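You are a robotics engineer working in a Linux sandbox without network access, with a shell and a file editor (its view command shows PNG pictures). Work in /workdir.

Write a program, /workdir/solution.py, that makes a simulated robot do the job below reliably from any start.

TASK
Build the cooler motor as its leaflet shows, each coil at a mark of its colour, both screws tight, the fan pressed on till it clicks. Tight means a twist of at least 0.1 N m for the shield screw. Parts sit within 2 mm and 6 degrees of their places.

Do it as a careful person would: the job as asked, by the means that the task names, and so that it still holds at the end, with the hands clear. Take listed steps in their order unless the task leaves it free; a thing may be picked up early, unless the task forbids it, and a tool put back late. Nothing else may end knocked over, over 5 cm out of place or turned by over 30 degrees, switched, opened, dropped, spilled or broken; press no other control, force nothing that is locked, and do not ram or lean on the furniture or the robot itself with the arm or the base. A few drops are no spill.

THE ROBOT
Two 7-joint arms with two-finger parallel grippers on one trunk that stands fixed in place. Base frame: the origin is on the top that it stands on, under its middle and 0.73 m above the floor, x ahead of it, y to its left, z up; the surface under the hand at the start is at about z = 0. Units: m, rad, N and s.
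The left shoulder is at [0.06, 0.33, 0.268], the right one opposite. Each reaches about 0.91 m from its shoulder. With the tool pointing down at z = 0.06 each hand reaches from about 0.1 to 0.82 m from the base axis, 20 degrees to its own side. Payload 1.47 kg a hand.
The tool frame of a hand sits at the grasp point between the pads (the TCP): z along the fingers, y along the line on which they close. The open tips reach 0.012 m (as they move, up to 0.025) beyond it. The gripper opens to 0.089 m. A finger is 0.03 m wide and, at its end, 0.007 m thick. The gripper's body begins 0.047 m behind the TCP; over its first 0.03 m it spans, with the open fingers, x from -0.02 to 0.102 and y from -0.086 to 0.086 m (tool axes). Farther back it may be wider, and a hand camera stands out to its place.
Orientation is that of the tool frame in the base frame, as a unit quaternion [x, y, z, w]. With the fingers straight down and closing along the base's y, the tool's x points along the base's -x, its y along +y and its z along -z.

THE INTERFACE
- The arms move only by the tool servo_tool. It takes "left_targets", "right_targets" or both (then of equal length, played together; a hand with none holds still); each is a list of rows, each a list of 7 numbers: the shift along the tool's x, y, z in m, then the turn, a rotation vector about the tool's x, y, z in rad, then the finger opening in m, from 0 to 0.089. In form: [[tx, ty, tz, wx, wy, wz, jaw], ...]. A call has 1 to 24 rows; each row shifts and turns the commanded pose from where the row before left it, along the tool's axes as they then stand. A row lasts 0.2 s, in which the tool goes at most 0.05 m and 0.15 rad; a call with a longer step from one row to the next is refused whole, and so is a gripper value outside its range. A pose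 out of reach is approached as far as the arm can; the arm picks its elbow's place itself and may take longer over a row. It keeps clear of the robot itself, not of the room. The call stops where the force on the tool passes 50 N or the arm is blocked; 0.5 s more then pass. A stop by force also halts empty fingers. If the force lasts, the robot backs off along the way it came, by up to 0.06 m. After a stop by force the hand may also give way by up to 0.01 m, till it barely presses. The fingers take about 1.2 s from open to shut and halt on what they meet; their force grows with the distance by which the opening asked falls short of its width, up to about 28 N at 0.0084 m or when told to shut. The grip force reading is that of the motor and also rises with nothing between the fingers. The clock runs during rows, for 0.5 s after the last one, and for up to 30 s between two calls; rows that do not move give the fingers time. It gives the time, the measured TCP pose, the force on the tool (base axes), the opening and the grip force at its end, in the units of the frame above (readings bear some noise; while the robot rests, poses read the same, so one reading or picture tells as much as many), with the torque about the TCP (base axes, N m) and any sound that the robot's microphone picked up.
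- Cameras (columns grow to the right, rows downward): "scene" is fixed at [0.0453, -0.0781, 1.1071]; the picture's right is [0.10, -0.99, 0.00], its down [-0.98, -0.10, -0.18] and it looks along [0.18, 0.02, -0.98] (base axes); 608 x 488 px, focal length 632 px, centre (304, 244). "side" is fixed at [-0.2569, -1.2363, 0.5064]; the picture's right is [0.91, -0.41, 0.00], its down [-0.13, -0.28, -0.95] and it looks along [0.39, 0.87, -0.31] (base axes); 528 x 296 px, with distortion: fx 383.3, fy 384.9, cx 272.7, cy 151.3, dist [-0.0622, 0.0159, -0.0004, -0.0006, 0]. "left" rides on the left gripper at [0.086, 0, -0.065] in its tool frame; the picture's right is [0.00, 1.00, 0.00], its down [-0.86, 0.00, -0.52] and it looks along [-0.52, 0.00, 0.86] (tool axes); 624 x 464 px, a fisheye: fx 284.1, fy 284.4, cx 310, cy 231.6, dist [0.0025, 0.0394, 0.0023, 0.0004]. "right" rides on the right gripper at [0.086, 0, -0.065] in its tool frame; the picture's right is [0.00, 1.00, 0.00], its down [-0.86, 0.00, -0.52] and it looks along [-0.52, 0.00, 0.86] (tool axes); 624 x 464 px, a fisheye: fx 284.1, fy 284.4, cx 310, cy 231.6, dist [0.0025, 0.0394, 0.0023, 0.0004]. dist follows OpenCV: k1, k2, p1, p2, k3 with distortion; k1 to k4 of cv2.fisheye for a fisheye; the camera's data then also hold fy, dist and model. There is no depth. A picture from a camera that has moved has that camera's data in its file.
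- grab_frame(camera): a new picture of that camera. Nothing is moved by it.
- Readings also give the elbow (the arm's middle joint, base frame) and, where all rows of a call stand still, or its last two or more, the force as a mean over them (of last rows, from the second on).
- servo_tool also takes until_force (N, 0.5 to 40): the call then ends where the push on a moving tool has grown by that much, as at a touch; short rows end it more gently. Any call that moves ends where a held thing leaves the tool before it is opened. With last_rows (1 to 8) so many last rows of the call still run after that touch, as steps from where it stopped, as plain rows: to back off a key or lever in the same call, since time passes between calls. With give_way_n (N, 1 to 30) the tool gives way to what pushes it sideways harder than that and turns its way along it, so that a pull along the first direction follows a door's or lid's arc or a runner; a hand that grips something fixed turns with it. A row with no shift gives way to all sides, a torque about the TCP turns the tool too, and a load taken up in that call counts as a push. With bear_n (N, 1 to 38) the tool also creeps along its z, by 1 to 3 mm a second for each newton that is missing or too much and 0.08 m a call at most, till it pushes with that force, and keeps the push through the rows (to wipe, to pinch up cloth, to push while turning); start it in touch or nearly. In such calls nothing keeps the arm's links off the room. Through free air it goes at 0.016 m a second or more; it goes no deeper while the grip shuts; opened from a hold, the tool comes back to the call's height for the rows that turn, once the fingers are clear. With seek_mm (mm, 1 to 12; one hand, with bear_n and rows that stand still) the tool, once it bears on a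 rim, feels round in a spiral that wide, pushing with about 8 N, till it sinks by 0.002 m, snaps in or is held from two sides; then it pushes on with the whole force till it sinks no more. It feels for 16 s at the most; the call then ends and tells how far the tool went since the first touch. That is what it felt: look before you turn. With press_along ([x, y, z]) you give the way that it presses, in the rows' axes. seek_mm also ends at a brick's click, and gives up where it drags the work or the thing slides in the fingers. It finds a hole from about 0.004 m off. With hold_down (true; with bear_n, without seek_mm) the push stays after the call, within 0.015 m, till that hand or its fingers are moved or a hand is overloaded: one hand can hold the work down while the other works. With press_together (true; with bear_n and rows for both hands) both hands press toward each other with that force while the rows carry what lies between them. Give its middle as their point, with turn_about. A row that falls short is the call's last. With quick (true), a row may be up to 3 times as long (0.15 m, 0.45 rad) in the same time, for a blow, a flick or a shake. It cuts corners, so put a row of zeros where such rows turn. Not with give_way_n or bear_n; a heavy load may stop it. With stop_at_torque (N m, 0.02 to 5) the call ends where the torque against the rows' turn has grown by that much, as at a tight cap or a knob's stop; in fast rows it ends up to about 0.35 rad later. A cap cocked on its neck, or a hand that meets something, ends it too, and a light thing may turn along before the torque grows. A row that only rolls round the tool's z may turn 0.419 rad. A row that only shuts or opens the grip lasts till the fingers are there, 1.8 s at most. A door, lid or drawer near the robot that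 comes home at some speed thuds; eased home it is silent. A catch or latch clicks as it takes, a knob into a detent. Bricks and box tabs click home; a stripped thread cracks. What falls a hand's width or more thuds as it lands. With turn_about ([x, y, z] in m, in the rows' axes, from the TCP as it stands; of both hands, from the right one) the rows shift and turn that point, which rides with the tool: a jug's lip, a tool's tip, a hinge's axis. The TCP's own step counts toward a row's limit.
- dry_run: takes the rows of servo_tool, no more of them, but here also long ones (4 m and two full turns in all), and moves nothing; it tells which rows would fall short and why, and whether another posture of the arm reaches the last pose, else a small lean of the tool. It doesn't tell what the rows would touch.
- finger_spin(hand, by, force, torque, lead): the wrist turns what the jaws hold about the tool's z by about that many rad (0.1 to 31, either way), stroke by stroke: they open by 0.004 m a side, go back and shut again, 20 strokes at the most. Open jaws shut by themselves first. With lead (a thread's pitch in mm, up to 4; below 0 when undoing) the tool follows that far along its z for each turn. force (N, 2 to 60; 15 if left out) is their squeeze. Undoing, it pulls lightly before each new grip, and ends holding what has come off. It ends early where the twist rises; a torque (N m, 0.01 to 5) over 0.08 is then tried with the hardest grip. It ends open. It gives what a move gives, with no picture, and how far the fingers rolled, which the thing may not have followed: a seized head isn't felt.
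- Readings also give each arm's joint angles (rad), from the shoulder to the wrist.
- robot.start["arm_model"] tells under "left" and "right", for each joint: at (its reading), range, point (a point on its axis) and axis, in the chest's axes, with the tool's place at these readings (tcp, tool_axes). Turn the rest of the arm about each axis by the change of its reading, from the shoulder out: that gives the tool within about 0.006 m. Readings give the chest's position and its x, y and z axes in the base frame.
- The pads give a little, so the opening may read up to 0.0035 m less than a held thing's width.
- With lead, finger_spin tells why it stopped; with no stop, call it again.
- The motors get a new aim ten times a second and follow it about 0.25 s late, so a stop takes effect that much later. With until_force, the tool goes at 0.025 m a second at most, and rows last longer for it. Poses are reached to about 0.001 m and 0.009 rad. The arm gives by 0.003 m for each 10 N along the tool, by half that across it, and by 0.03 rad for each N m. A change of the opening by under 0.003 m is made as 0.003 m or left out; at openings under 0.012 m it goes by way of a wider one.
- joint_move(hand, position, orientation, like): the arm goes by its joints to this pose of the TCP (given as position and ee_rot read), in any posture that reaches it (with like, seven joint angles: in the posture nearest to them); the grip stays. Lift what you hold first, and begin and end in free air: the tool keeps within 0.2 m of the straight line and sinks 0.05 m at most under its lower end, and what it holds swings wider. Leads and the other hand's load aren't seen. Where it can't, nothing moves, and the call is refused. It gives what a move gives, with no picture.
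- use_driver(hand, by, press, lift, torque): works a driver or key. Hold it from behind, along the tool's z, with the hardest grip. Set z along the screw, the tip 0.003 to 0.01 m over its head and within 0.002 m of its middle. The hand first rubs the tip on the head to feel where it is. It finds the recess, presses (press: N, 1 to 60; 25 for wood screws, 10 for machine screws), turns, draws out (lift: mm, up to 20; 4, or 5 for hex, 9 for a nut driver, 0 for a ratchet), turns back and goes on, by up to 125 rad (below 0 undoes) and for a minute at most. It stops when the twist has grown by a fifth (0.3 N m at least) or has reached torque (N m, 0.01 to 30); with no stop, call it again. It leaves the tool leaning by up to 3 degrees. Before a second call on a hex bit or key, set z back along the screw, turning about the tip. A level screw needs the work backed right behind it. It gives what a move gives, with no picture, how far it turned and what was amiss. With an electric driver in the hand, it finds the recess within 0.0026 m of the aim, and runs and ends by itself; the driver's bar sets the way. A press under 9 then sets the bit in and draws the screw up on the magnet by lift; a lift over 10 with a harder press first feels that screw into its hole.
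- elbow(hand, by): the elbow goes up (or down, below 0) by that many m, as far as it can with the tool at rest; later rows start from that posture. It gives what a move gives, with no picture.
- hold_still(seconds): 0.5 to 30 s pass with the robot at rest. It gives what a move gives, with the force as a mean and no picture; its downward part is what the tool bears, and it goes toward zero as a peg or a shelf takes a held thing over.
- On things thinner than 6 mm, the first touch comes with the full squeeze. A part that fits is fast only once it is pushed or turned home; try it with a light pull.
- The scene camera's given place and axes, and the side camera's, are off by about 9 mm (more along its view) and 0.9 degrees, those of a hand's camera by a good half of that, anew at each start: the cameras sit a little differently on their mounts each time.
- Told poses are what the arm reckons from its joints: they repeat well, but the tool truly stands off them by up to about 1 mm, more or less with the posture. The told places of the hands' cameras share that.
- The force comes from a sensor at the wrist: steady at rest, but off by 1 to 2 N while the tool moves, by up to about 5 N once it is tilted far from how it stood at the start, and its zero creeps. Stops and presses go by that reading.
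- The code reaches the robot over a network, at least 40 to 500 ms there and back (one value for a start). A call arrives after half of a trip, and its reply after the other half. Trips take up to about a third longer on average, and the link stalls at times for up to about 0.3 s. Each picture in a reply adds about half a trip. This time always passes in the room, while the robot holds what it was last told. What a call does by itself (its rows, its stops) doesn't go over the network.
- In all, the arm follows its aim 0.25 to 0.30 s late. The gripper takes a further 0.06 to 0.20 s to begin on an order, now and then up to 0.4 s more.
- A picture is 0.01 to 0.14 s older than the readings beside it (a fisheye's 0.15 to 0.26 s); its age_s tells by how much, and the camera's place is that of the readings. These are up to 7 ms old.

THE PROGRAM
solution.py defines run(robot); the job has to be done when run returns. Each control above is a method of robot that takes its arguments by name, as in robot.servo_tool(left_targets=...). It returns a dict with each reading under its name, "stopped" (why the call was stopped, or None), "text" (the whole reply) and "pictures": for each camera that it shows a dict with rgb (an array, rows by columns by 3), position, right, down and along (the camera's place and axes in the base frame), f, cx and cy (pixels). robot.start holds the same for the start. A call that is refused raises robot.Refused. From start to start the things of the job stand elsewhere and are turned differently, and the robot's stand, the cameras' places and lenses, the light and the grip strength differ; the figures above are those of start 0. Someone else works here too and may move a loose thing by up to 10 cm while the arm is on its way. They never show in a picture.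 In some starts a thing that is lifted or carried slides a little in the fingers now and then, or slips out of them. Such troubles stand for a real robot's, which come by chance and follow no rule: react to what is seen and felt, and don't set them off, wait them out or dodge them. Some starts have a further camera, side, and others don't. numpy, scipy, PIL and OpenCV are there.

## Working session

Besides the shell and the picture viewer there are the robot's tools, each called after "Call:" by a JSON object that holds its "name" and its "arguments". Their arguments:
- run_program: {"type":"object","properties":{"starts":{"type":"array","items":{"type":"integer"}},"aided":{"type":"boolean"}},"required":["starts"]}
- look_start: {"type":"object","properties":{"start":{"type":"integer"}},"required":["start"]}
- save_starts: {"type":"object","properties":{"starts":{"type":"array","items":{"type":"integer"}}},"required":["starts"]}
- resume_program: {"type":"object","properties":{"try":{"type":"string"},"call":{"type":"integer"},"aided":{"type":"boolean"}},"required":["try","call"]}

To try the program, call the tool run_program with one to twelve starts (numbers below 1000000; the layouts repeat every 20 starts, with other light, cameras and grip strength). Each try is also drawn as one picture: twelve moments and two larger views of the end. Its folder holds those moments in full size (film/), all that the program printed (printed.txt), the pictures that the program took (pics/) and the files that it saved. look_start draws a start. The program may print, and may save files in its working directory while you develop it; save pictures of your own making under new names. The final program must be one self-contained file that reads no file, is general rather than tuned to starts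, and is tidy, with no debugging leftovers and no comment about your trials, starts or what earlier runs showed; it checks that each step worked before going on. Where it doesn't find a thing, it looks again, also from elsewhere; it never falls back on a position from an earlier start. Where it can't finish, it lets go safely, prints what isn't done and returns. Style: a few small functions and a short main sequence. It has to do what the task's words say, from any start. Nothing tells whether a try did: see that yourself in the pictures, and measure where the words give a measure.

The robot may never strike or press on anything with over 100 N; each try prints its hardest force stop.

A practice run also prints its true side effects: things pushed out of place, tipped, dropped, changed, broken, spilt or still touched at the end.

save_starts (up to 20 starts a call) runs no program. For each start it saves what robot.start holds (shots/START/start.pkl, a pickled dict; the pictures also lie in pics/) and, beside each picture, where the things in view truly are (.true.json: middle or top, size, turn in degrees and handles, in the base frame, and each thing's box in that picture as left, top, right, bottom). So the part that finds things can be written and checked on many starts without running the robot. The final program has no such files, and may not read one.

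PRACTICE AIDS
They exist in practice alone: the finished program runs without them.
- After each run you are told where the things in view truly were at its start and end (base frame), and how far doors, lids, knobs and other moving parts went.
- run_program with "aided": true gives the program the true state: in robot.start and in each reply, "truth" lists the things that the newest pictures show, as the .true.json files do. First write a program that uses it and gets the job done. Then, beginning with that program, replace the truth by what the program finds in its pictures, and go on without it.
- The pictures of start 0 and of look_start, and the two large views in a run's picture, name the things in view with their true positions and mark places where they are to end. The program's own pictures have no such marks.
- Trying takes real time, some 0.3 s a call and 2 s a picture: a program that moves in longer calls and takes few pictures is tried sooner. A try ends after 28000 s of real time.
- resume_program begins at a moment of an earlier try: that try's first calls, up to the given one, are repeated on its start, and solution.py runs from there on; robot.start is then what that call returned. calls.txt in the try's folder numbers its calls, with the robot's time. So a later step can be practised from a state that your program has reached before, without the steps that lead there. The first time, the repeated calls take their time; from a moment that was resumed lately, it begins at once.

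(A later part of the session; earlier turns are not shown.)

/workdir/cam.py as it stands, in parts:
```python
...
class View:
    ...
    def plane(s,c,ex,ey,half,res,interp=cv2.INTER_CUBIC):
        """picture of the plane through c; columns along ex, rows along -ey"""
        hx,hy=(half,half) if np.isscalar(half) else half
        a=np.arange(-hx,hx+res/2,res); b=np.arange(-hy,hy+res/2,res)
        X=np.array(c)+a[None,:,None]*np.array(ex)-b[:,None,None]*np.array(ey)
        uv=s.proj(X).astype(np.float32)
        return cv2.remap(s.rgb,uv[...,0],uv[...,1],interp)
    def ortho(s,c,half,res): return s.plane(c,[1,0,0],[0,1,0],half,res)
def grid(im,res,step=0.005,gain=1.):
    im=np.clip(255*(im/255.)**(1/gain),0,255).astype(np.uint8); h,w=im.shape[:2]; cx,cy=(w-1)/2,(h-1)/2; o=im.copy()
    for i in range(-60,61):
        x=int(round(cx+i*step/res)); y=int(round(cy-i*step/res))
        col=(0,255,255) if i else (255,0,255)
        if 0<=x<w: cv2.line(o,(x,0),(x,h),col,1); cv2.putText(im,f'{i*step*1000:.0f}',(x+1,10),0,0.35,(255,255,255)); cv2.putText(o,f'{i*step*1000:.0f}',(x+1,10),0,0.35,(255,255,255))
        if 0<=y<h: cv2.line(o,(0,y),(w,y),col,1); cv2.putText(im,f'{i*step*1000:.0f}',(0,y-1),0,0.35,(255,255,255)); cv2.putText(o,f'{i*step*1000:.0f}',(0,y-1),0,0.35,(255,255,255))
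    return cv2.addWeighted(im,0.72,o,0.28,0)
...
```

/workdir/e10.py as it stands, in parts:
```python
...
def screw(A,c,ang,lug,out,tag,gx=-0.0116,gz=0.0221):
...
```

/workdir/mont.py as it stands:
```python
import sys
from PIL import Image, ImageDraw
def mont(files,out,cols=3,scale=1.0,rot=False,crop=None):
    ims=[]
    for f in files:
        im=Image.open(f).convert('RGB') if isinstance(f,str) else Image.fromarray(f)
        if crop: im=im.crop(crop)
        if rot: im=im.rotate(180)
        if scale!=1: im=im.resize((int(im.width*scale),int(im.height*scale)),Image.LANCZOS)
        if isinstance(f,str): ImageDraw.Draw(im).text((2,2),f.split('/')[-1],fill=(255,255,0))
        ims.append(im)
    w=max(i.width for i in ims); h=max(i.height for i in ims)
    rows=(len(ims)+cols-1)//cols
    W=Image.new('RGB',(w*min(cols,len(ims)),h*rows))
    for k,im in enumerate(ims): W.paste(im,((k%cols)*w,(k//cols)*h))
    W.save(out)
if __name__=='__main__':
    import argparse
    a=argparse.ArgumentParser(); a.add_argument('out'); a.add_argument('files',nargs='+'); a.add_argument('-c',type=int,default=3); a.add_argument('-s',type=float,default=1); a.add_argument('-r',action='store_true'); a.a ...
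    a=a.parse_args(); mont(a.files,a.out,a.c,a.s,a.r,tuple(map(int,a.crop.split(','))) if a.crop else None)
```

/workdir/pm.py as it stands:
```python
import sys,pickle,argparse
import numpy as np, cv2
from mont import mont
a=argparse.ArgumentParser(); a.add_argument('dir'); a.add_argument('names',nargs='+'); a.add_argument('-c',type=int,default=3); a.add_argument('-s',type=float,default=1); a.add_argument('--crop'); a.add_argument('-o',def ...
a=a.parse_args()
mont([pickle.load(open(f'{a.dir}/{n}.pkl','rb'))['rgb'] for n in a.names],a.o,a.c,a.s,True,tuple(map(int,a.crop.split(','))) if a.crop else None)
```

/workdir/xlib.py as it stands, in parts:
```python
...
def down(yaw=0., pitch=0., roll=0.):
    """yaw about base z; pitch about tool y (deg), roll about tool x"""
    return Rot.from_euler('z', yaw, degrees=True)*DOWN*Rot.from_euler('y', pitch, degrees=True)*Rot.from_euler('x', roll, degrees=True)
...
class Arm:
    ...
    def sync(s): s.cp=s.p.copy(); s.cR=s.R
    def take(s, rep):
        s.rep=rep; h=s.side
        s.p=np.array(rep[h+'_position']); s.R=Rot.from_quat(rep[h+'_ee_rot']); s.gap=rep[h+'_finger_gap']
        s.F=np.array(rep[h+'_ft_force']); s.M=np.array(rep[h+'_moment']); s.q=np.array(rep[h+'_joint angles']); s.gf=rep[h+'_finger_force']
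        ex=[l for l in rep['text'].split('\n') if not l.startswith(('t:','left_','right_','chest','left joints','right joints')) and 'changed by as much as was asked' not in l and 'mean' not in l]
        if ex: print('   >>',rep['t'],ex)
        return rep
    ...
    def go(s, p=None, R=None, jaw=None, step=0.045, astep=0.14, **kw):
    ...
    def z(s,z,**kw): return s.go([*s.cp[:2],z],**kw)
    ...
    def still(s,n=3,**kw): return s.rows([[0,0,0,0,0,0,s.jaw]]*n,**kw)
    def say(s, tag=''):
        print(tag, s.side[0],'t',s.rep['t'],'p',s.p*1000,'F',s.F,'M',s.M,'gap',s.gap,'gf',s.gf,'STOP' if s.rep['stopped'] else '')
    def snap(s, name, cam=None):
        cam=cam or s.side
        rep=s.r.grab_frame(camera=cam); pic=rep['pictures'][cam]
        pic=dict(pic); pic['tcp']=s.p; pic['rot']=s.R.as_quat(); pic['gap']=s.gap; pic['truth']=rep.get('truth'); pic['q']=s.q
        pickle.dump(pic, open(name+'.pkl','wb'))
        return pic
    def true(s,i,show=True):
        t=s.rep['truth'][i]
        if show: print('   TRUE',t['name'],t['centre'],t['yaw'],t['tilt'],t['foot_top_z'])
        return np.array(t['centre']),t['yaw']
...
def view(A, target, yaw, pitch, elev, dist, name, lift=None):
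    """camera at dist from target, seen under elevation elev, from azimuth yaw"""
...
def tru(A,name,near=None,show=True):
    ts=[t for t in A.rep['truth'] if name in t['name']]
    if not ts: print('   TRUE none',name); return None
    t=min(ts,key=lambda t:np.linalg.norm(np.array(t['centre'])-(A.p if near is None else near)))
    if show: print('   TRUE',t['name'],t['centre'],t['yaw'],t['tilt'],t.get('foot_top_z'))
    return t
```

View /workdir/v/a.jpg

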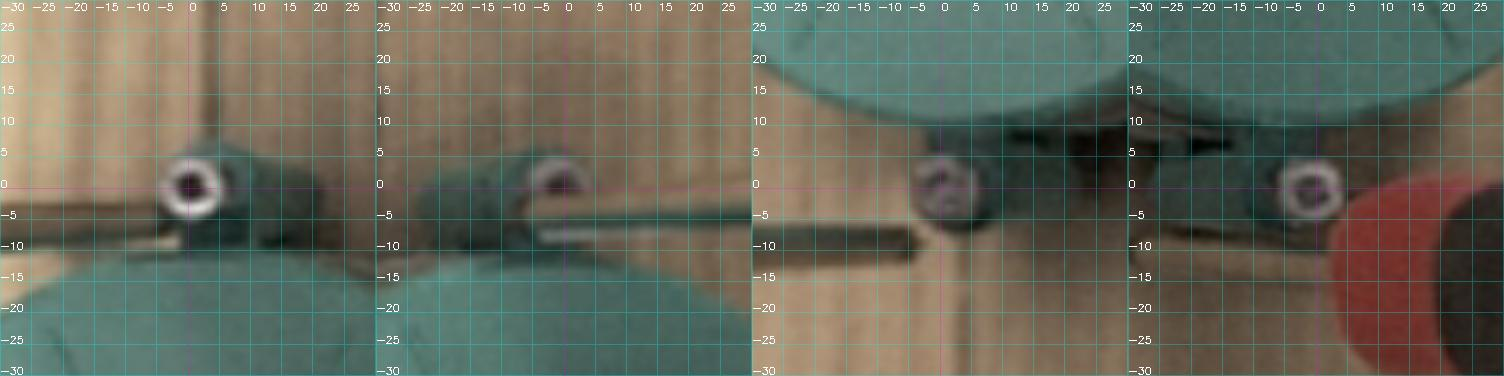

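```bash
cd /workdir; cat > e12.py <<'E'
def run(robot):
    L=Arm(robot,'left'); R=Arm(robot,'right')
    H=np.array([0.355,0.0103]); tip=np.array([0.001,-0.005,0.1867])
    for k,sg in enumerate((1,)):
        Rd=down(180)
        p=np.array([H[0],H[1]+sg*0.066,0.066])-Rd.apply(tip)
        L.go(p,Rd,step=0.02); L.snap(f'a{k}'); L.say('before')
        for n in range(5):
            rep=L.take(robot.use_driver(hand='left',by=100,press=10,lift=4,torque=0.2)); L.sync(); L.say('after'); print(rep['text'][-300:], L.R.apply([0,0,1]),L.p+L.R.apply(tip))
            L.snap(f'b{k}{n}'); L.still(1); tru(L,'shield screw',[H[0],H[1]+sg*0.066,0.05]); tru(L,'frame')
            if rep['stopped']: break
    L.z(0.31); L.snap('c')
E
cat xlib.py e12.py > solution.py
```

```text
(no output)
```

Call:
{"name": "resume_program", "arguments": {"try": "014_start2", "call": 423, "aided": true}}

```text
start 2: the program ran to its end; ended at 591 s after 7 calls; force stops 0; side effects: cm driver is still touched; picture: runs/015_start2/film.png
truly, at the start (base frame, m): blued spring washer middle [0.24, -0.172, 0.015], turned -90.0 degrees; sealed motor bearing middle [0.24, -0.227, 0.018], turned -90.0 degrees; red pole coil middle [0.095, 0.012, 0.02], turned -175.0 degrees; yellow pole coil middle [0.315, 0.139, 0.02], turned 35.0 degrees; red pole coil middle [0.201, 0.061, 0.02], turned 92.0 degrees; yellow pole coil middle [0.251, 0.21, 0.02], turned 17.0 degrees; red pole coil middle [0.135, 0.133, 0.02], turned 54.0 degrees; yellow pole coil middle [0.255, 0.146, 0.02], turned -119.0 degrees; red pole coil middle [0.204, 0.364, 0.02], turned -127.0 degrees; yellow pole coil middle [0.393, 0.289, 0.02], turned -18.0 degrees; cage rotor middle [0.168, -0.107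, 0.042], turned -63.0 degrees; brass rotor spacer middle [0.227, 0.01, 0.005], turned 99.0 degrees; sealed motor bearing middle [0.24, -0.283, 0.018], turned -90.0 degrees; upper motor shield middle [0.435, 0.175, 0.013], turned -10.0 degrees; black water slinger middle [0.466, -0.048, 0.003], turned -112.0 degrees; shield screw middle [0.498, -0.203, 0.004], turned 91.0 degrees
truly, at the end (base frame, m): red pole coil middle [0.12, -0.063, 0.02], turned -179.0 degrees; red pole coil middle [0.166, 0.106, 0.012], turned 52.0 degrees; yellow pole coil middle [0.255, 0.146, 0.02], turned -119.0 degrees; red pole coil middle [0.204, 0.364, 0.02], turned -127.0 degrees; cage rotor middle [0.355, 0.01, 0.049], turned -63.0 degrees; brass rotor spacer middle [0.225, -0.025, 0.005], turned -99.0 degrees; upper motor shield middle [0.355, 0.01, 0.055], turned -91.0 degrees; black water slinger middle [0.466, -0.048, 0.003], turned -112.0 degrees; shield screw middle [0.355, -0.056, 0.048], turned -116.0 degrees; shield screw middle [0.355, 0.076, 0.048], turned 75.0 degrees; cream cooling fan middle [0.534, 0.377, 0.01], turned -59.0 degrees; red cross screwdriver middle [0.343, 0.079, 0.225], turned -148.0 degrees; cooler motor frame middle [0.355, 0.01, 0.021], turned -90.0 degrees; cooler motor leaflet middle [0.629, 0.01, 0.133], turned -90.0 degrees
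before l t 564.8 p [353.6  71.2 253.4] F [ 0.1 -0.3 -1.1] M [0.04 0.   0.01] gap 0.03 gf 27.9 
   >> 587.7 ['turned: 0.0', 'stopped: the bit has slid off the head']
after l t 587.7 p [349.   82.7 244.9] F [ 0.  -0.1 -1.3] M [ 0.03 -0.01  0.01] gap 0.03 gf 27.9 STOP
 0.0496
right_finger_force: 0.1
right_joint angles: [-0.272, -0.792, -0.009, 2.772, -0.009, 1.159, -0.272]
right_elbow: [-0.1059, -0.2842, 0.5111]
chest position: [0.0, -0.0001, 0.2679]
chest axes: [[1.0, 0.0, 0.0], [0.0, 1.0, 0.0], [0.0, 0.0, 1.0]]
turned: 0.0
stopped: the bit has slid off the head [-0.0518 -0.034  -0.9981] [0.3444 0.0769 0.0583]
   TRUE shield screw [0.355, 0.076, 0.048] 75.0 0 [0.036, 0.06]
   TRUE cooler motor frame [0.355, 0.01, 0.021] -90.0 0 [0.0, 0.042]
```

```bash
cd /workdir; python - <<'E'
from cam import *
from mont import mont
d=np.array([-.0012,-.0023,.0079,-.0034,.0035,.0039])
ims=[]
for n,sg in (('a0',1),('b00',1)):
    v=View(f'runs/015_start2/{n}.pkl',d); R=Rot.from_quat(v.pic['rot']); p=v.pic['tcp']
    im=v.ortho([0.355,0.0103+sg*0.066,0.06],0.03,0.00016)
    print(n,R.as_euler('zyx',degrees=True))
    ims.append(grid(im,0.00016,0.005,1.3))
for n in ('a0','c'):
    v=View(f'runs/015_start2/{n}.pkl',d); R=Rot.from_quat(v.pic['rot']); p=v.pic['tcp']
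    tip=p+R.apply([0,0,0.1867])
    im=v.plane(tip,R.apply([0,-1,0]),R.apply([-1,0,0]),0.03,0.00016)
    ims.append(grid(im,0.00016,0.005,1.3))
    print([ (t['centre'],t['yaw'],t['tilt'],t['foot_top_z']) for t in v.pic['truth'] if 'driver' in t['name']],p)
mont(ims,'v/a.jpg',4)
E
python pm.py runs/013_start2 t1 t3 t4 -c 3 -s 0.8 -o v/b.jpg
```

```text
a0 [   0.2292    0.0009 -179.5416]
b00 [ 71.8777  -2.9717 178.0485]
[([0.354, 0.071, 0.168], -60.0, 90, [0.066, 0.271])] [0.3536 0.0712 0.2534]
[([0.343, 0.079, 0.225], -148.0, 85, [0.122, 0.329])] [0.3488 0.083  0.3101]
```

View /workdir/v/a.jpg

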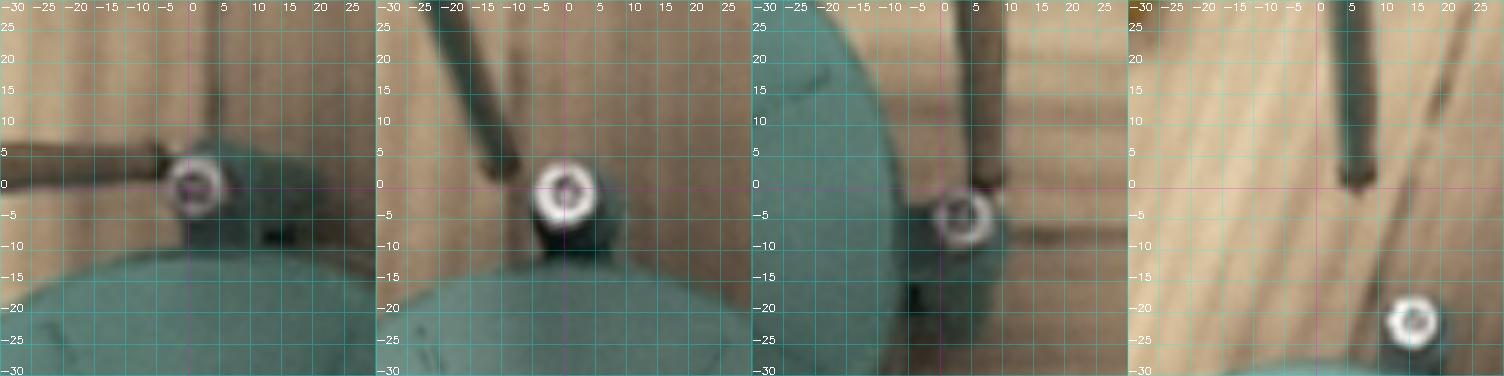

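View /workdir/v/b.jpg

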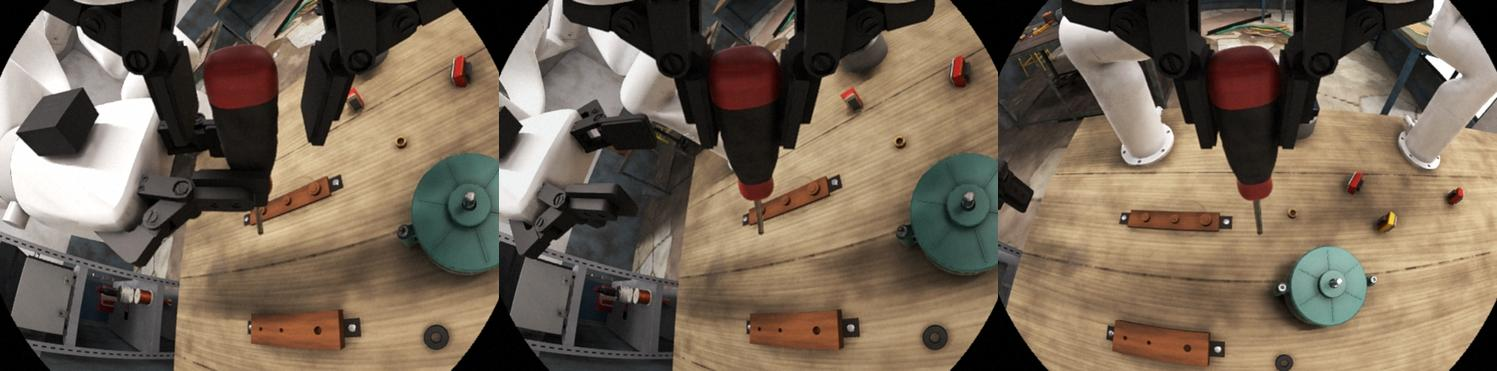

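```bash
cd /workdir
python - <<'E'
from cam import *
from mont import mont
d=np.array([-.0012,-.0023,.0079,-.0034,.0035,.0039])
ims=[]
def crop(v,c,half,n=300):
    z=np.array(c)-v.p; z/=np.linalg.norm(z); x=np.cross(z,[0,0,1]); x/=np.linalg.norm(x); y=np.cross(x,z)
    return v.plane(c,x,y,half,2*half/(n-1))[:n,:n]
for n,i in (('pre2',2),('pre3',3),('pre4',4),('pre5',5),('pre7',7),('at5',5),('held5',5),('over5',5),('pre0',0),('pre1',1),('pre10',10),('pre11',11),('pre13',13),('held10',10),('held11',11)):
    v=View(f'runs/007_start2/{n}.pkl',d); c=v.pic['truth'][i]['centre']
    ims.append(crop(v,c,0.035 if i not in (10,13) else 0.07))
mont(ims,'v/a.jpg',5)
E
```

```text
(no output)
```

View /workdir/v/a.jpg

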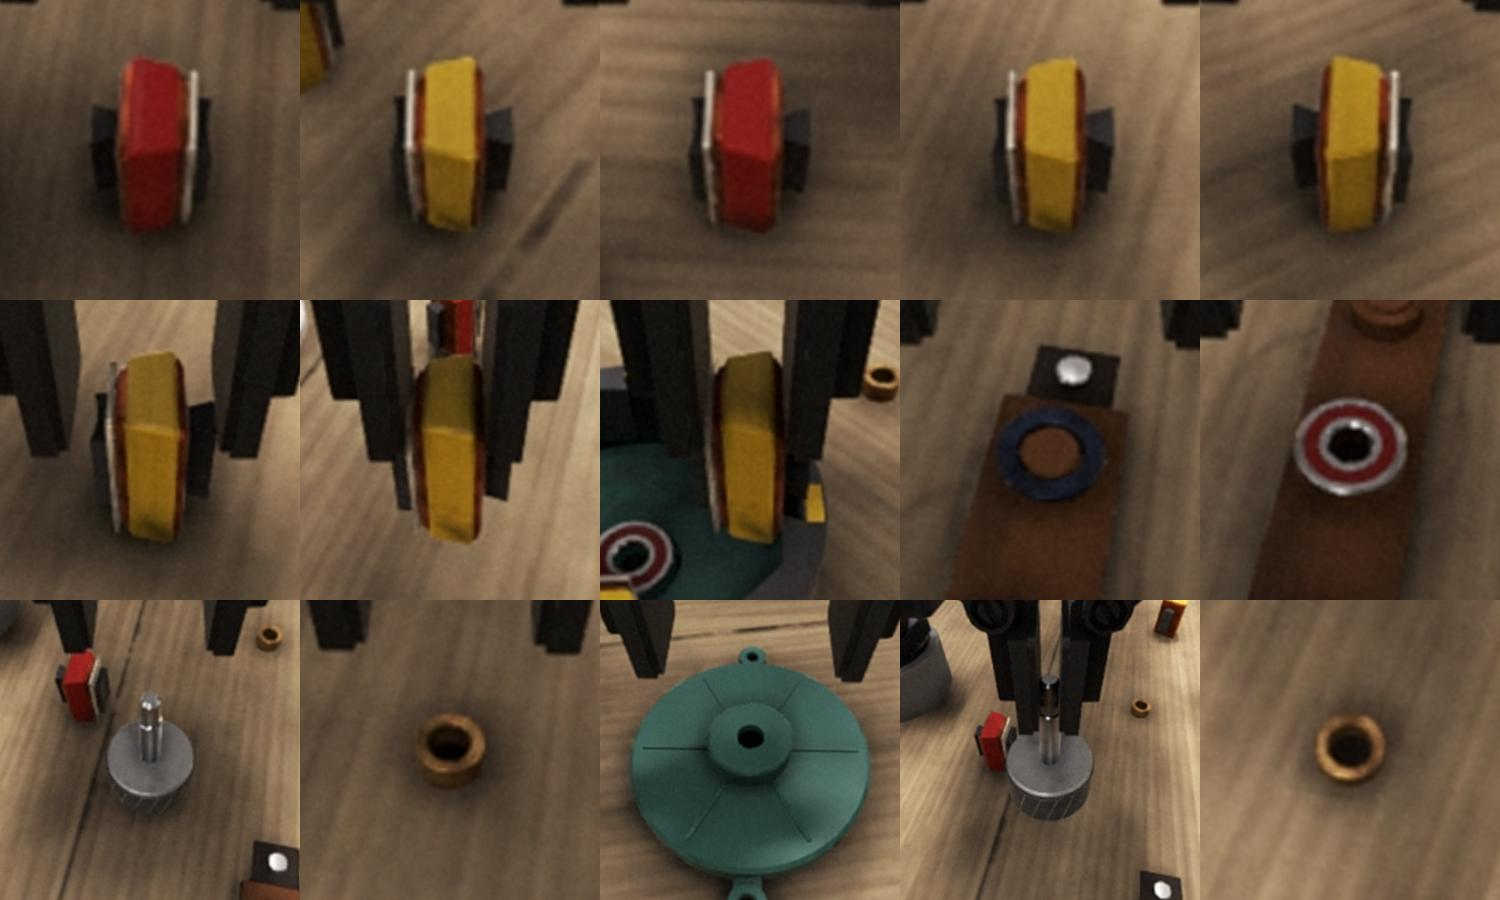

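Call:
{"name": "save_starts", "arguments": {"starts": [20,21,22,23,24,25,26,27,28,29,30,31,32,33,34,35,36,37,38,39]}}

```text
shots/20: start.pkl, pics/000_scene.true.json, pics/000_right.true.json, pics/000_left.true.json, pics/000_side.true.json
shots/21: start.pkl, pics/000_scene.true.json, pics/000_right.true.json, pics/000_left.true.json, pics/000_side.true.json
shots/22: start.pkl, pics/000_scene.true.json, pics/000_right.true.json, pics/000_left.true.json, pics/000_side.true.json
shots/23: start.pkl, pics/000_scene.true.json, pics/000_right.true.json, pics/000_left.true.json, pics/000_side.true.json
shots/24: start.pkl, pics/000_scene.true.json, pics/000_right.true.json, pics/000_left.true.json, pics/000_side.true.json
shots/25: start.pkl, pics/000_scene.true.json, pics/000_right.true.json, pics/000_left.true.json, pics/000_side.true.json
shots/26: start.pkl, pics/000_scene.true.json, pics/000_right.true.json, pics/000_left.true.json, pics/000_side.true.json
shots/27: start.pkl, pics/000_scene.true.json, pics/000_right.true.json, pics/000_left.true.json, pics/000_side.true.json
shots/28: start.pkl, pics/000_scene.true.json, pics/000_right.true.json, pics/000_left.true.json, pics/000_side.true.json
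shots/29: start.pkl, pics/000_scene.true.json, pics/000_right.true.json, pics/000_left.true.json, pics/000_side.true.json
shots/30: start.pkl, pics/000_scene.true.json, pics/000_right.true.json, pics/000_left.true.json, pics/000_side.true.json
shots/31: start.pkl, pics/000_scene.true.json, pics/000_right.true.json, pics/000_left.true.json, pics/000_side.true.json
shots/32: start.pkl, pics/000_scene.true.json, pics/000_right.true.json, pics/000_left.true.json, pics/000_side.true.json
shots/33: start.pkl, pics/000_scene.true.json, pics/000_right.true.json, pics/000_left.true.json, pics/000_side.true.json
shots/34: start.pkl, pics/000_scene.true.json, pics/000_right.true.json, pics/000_left.true.json, pics/000_side.true.json
shots/35: start.pkl, pics/000_scene.true.json, pics/000_right.true.json, pics/000_left.true.json, pics/000_side.true.json
shots/36: start.pkl, pics/000_scene.true.json, pics/000_right.true.json, pics/000_left.true.json, pics/000_side.true.json
shots/37: start.pkl, pics/000_scene.true.json, pics/000_right.true.json, pics/000_left.true.json, pics/000_side.true.json
shots/38: start.pkl, pics/000_scene.true.json, pics/000_right.true.json, pics/000_left.true.json, pics/000_side.true.json
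shots/39: start.pkl, pics/000_scene.true.json, pics/000_right.true.json, pics/000_left.true.json, pics/000_side.true.json
```

```bash
cd /workdir; python - <<'E'
import pickle,json
from mont import mont
ims=[]
for s in list(range(0,5))+list(range(20,40))+[5,6,7,8,9]:
    st=pickle.load(open(f'shots/{s}/start.pkl','rb')); ims.append(st['pictures']['left']['rgb'])
mont(ims,'v/a.jpg',6,0.42,True)
for s in (0,20):
  for c in ('scene','left'):
    t=json.load(open(f'shots/{s}/pics/000_{c}.true.json')); t=t if isinstance(t,list) else t.get('things',t)
    print(s,c,len(t),[x['name'].split()[-1] for x in t])
print(t[0])
E
```

```text
0 scene 16 ['washer', 'bearing', 'coil', 'coil', 'coil', 'coil', 'coil', 'coil', 'coil', 'coil', 'rotor', 'spacer', 'bearing', 'shield', 'slinger', 'screw']
0 left 16 ['washer', 'bearing', 'coil', 'coil', 'coil', 'coil', 'coil', 'coil', 'coil', 'coil', 'rotor', 'spacer', 'bearing', 'shield', 'slinger', 'screw']
20 scene 16 ['washer', 'bearing', 'coil', 'coil', 'coil', 'coil', 'coil', 'coil', 'coil', 'coil', 'rotor', 'spacer', 'bearing', 'shield', 'slinger', 'screw']
20 left 16 ['washer', 'bearing', 'coil', 'coil', 'coil', 'coil', 'coil', 'coil', 'coil', 'coil', 'rotor', 'spacer', 'bearing', 'shield', 'slinger', 'screw']
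{'name': 'blued spring washer', 'centre': [0.24, -0.272, 0.015], 'size': [0.026, 0.026, 0.002], 'yaw': -90.0, 'tilt': 0, 'foot_top_z': [0.014, 0.016], 'box': [100, -26, 128, 3]}
```

View /workdir/v/a.jpg

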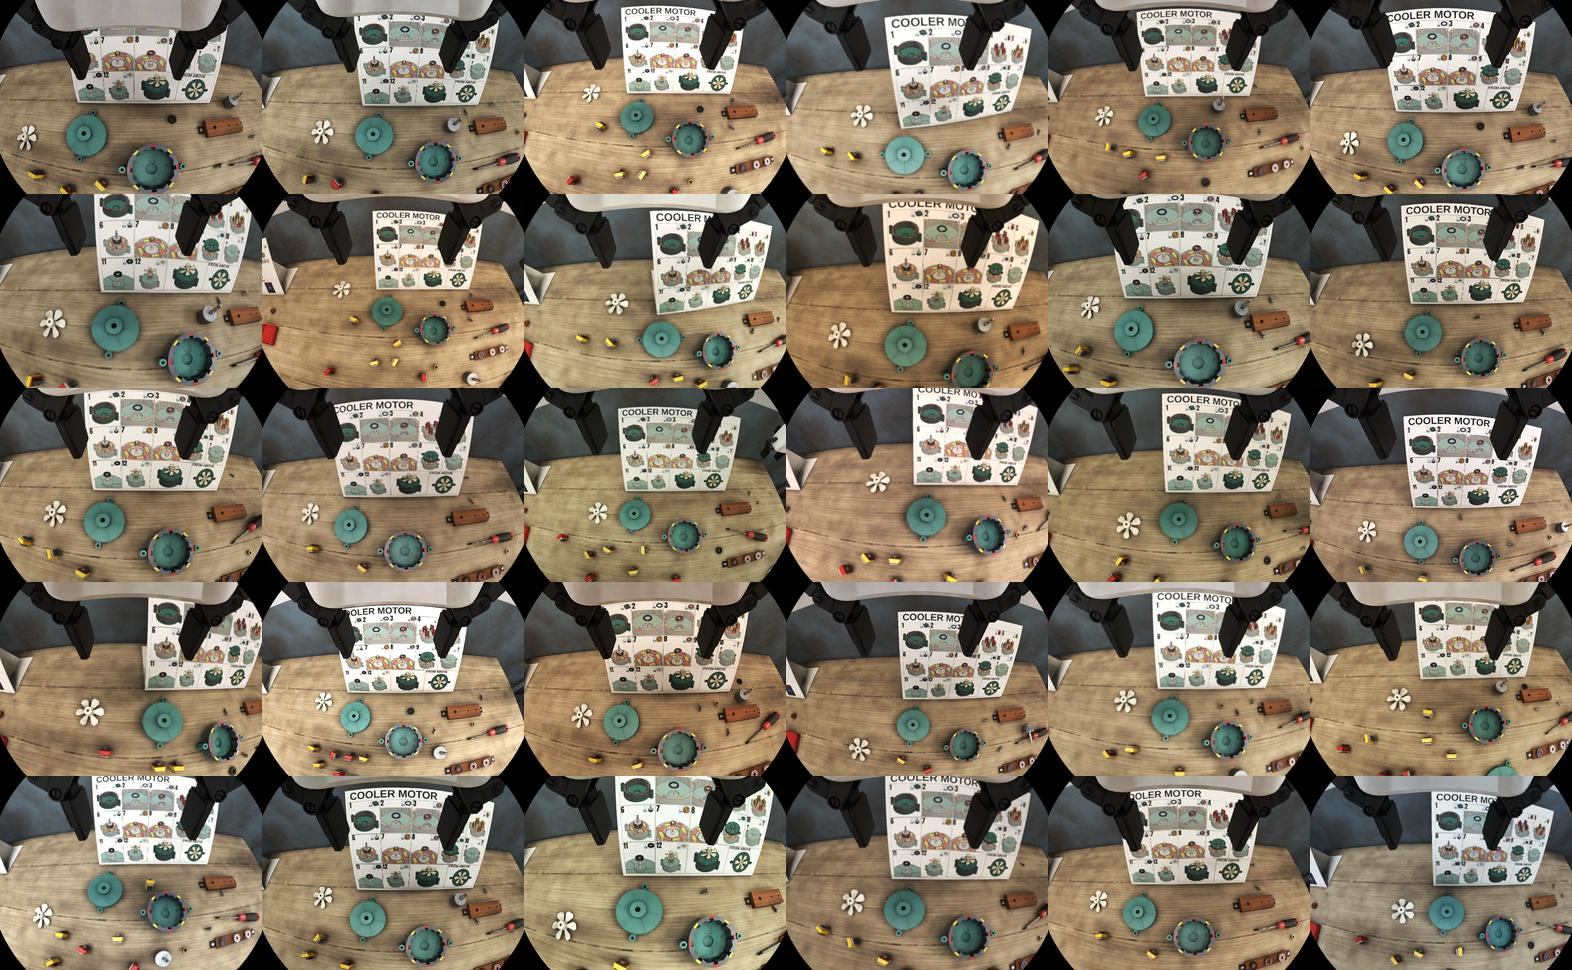

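```bash
cd /workdir
python - <<'E'
import pickle,glob,numpy as np
from scipy.spatial.transform import Rotation as Rot
np.set_printoptions(precision=5,suppress=True,linewidth=150)
def mount(pic,p,q):
    C=np.array([pic['right'],pic['down'],pic['along']]).T; R=Rot.from_quat(q).as_matrix()
    return R.T@(np.array(pic['position'])-p), Rot.from_matrix(R.T@C).as_euler('zxy',degrees=True)
for s in (0,2,25):
    st=pickle.load(open(f'shots/{s}/start.pkl','rb'))
    for h in ('left','right'): print(s,h,*mount(st['pictures'][h],st[h+'_position'],st[h+'_ee_rot']),st['pictures'][h]['f'])
print({k:v for k,v in st['pictures']['left'].items() if k!='rgb'}); print(st.keys())
for f in sorted(glob.glob('runs/008_start2/l*.pkl'))[:7]:
    p=pickle.load(open(f,'rb')); print(*mount(p,p['tcp'],p['rot']),p['rot'],p['age_s'])
E
```

```text
0 left [ 0.0862  0.0007 -0.064 ] [ 90.03529   0.05964 -31.10718] 284.1
0 right [ 0.0867  0.001  -0.0648] [ 90.02412   0.06881 -31.15633] 284.1
2 left [ 0.0864  0.0003 -0.0641] [ 89.95534   0.06188 -31.19764] 284.1
2 right [ 0.08657  0.00044 -0.06487] [ 89.93679   0.07649 -31.07318] 284.1
25 left [ 0.0858  -0.00034 -0.0641 ] [ 89.98424  -0.10423 -31.08446] 284.1
25 right [ 0.0854  0.0001 -0.0648] [ 90.01754  -0.09683 -31.08463] 284.1
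{'position': array([ 0.3744, -0.051 ,  0.3112]), 'right': array([0.0008, 1.    , 0.0034]), 'down': array([ 0.8564, -0.0025,  0.5163]), 'along': array([ 0.5163,  0.0025, -0.8564]), 'f': 284.1, 'cx': 310.0, 'cy': 231.6, 'fy': 284.4, 'dist': array([0.0025, 0.0394, 0.0023, 0.0004]), 'model': 'fisheye', 'age_s': 0.238}
dict_keys(['stopped', 'text', 't', 'left_position', 'left_ee_rot', 'left_ft_force', 'left_moment', 'left_finger_gap', 'left_finger_force', 'left_joint angles', 'left_elbow', 'right_position', 'right_ee_rot', 'right_ft_force', 'right_moment', 'right_finger_gap', 'right_finger_force', 'right_joint angles', 'right_elbow', 'chest position', 'chest axes', 'pictures', 'arm_model'])
[ 0.08587 -0.00029 -0.06462] [ 89.9896   -0.04132 -31.01137] [ 0.91606 -0.40103 -0.002    0.     ] 0.173
[ 0.08573 -0.00043 -0.06432] [ 89.99368  -0.03078 -31.01188] [ 0.91606 -0.40103 -0.002    0.     ] 0.191
[ 0.08647  0.00024 -0.06426] [ 90.00611   0.02067 -31.21267] [ 0.72195  0.69195  0.001   -0.001  ] 0.183
[ 0.08655 -0.00083 -0.06418] [ 90.03012  -0.19636 -31.0765 ] [ 0.98526  0.17104 -0.001   -0.003  ] 0.164
[ 0.08603  0.00014 -0.06429] [ 89.94439  -0.02613 -31.09187] [-0.54172  0.84056  0.001    0.     ] 0.189
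[ 0.08668  0.00031 -0.0641 ] [ 89.91303   0.05881 -31.15493] [ 0.02    0.9998 -0.001   0.    ] 0.187
[ 0.08574 -0.0001  -0.06412] [ 90.00838  -0.11598 -31.06225] [ 0.90207 -0.39503  0.16001  0.068  ] 0.189
```

```bash
cd /workdir; python - <<'E'
import pickle,glob,numpy as np
from scipy.spatial.transform import Rotation as Rot
from xlib import down
np.set_printoptions(precision=2,suppress=True,linewidth=150)
M=Rot.from_euler('zxy',[90,0,-31.1],degrees=True).as_matrix()
for h,sg in (('l',1),('r',-1)):
  for k,(x,y) in enumerate(((0.28,0.60),(0.46,0.46),(0.33,0.33),(0.45,0.16),(0.24,0.12))):
    pic=pickle.load(open(f'runs/008_start2/{h}s{k}.pkl','rb')); C=np.array([pic['right'],pic['down'],pic['along']]).T
    R=C@M.T; p=pic['position']-R@[0.086,0,-0.065]; cmd=np.array([x,sg*y,0.26]); Rc=down(180,15)
    print(h,'cam-cmd',(p-cmd)*1000,(Rot.from_matrix(R)*Rc.inv()).as_rotvec()*1000,' read-cmd',(pic['tcp']-cmd)*1000,(Rot.from_quat(pic['rot'])*Rc.inv()).as_rotvec()*1000)
print()
for n in ('t4','t5','t6','t7'):
    pic=pickle.load(open(f'runs/013_start2/{n}.pkl','rb')); C=np.array([pic['right'],pic['down'],pic['along']]).T
    R=C@M.T; p=pic['position']-R@[0.086,0,-0.065]; Rc=down(180)
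    print(p*1000,(Rot.from_matrix(R)*Rc.inv()).as_rotvec()*1000,pic['tcp']*1000,(Rot.from_quat(pic['rot'])*Rc.inv()).as_rotvec()*1000)
for n in ('pre3','at3','held3','over3','touch3','in3','pre5','at5','held5','over5','touch5','in5'):
    pic=pickle.load(open(f'runs/007_start2/{n}.pkl','rb')); C=np.array([pic['right'],pic['down'],pic['along']]).T
    R=C@M.T; p=pic['position']-R@[0.086,0,-0.065]
    print(n,p*1000,R[:2,2]*1000,pic['tcp']*1000,Rot.from_quat(pic['rot']).as_matrix()[:2,2]*1000)
E
```

```text
l cam-cmd [ 0.26  0.43 -0.75] [-2.36 -0.12 -1.92]  read-cmd [-0.5  0.4 -0.4] [-1.98  0.93 -0.26]
l cam-cmd [ 1.04  0.19 -0.42] [-2.03 -1.06 -2.41]  read-cmd [ 0.1 -0.7  0. ] [ 0.52 -1.06 -3.97]
l cam-cmd [ 0.16  0.58 -1.14] [-2.47  0.01  0.19]  read-cmd [-0.7 -0.1 -0.4] [-0.   -1.06  0.  ]
l cam-cmd [ 0.13  0.46 -1.12] [-5.07  0.3   0.2 ]  read-cmd [-0.3  0.2 -0.2] [-3.97 -1.06 -0.52]
l cam-cmd [ 0.77  0.1  -0.89] [1.49 2.19 0.35]  read-cmd [ 0.3 -0.1 -0.4] [ 4.22  1.19 -1.46]
r cam-cmd [-0.13  0.25  0.14] [ 3.48 -0.24  3.64]  read-cmd [-0.1  0.   0.1] [ 5.69 -1.06  2.77]
r cam-cmd [ 0.7   0.26 -0.09] [-3.41  0.74  0.79]  read-cmd [ 0.5  0.1 -0.3] [-4.22  1.19  1.46]
r cam-cmd [-0.56  0.35  0.07] [-2.29  0.2   5.47]  read-cmd [-0.1  0.   0.2] [-0.78 -1.06  5.95]
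r cam-cmd [-0.49 -0.45 -0.57] [-2.8   2.77 -2.77]  read-cmd [-0.5 -0.6 -0.3] [-1.46  1.19 -4.22]
r cam-cmd [ 0.33  0.67 -0.05] [-4.33  1.44  5.41]  read-cmd [0.2 0.3 0. ] [-2.5   1.19  3.7 ]

[300.2  -98.99 299.93] [-1.64  1.48  3.21] [300.2 -99.4 300.9] [-0. -0.  4.]
[300.35 -99.79 185.9 ] [-2.1   2.29  2.9 ] [ 300.1 -100.1  186.7] [0. 2. 2.]
[300.25 -98.81 299.6 ] [-2.02  2.29  3.26] [300.1 -99.2 299.4] [0. 2. 2.]
[355.38  75.9  261.58] [-1.65 -1.35  2.2 ] [355.3  75.3 262.1] [-0. -2.  2.]
pre3 [314.12 138.57 112.81] [-0.66 -4.79] [314.2 138.3 113.7] [-1.85 -3.55]
at3 [314.05 138.49  57.79] [-1.93 -4.3 ] [313.9 138.4  58.5] [-1.85 -3.55]
held3 [314.37 138.45 129.84] [-1.27 -4.78] [313.8 138.4 130.3] [-1.85 -3.55]
over3 [379.34  33.91 102.02] [-4.48  0.8 ] [379.2  33.8 102.8] [-5.54  2.31]
touch3 [379.4   34.39  76.74] [-5.01  0.63] [379.4  34.4  77.5] [-5.54  2.31]
in3 [379.22  34.42 139.78] [-1.11 -1.44] [379.1  34.7 140. ] [ 0. -0.]
pre5 [249.94 209.8  112.25] [-1.23  1.53] [249.8 209.8 113.3] [-0.41  2.8 ]
at5 [249.65 209.87  57.72] [-1.01  1.17] [249.3 209.9  58.1] [-3.21  2.38]
held5 [249.87 209.8  129.85] [-0.84  1.53] [249.8 209.7 130.8] [-0.41  2.8 ]
over5 [331.03  35.34 101.2 ] [ 1.07 -2.71] [331.1  35.  102. ] [ 0.76 -1.85]
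touch5 [330.91  34.7   77.46] [ 0.84 -3.3 ] [330.7  34.2  77.9] [ 0.76 -1.85]
in5 [331.05  35.17 140.34] [ 1.29 -3.69] [330.8  34.6 141.1] [ 3.37 -2.94]
```

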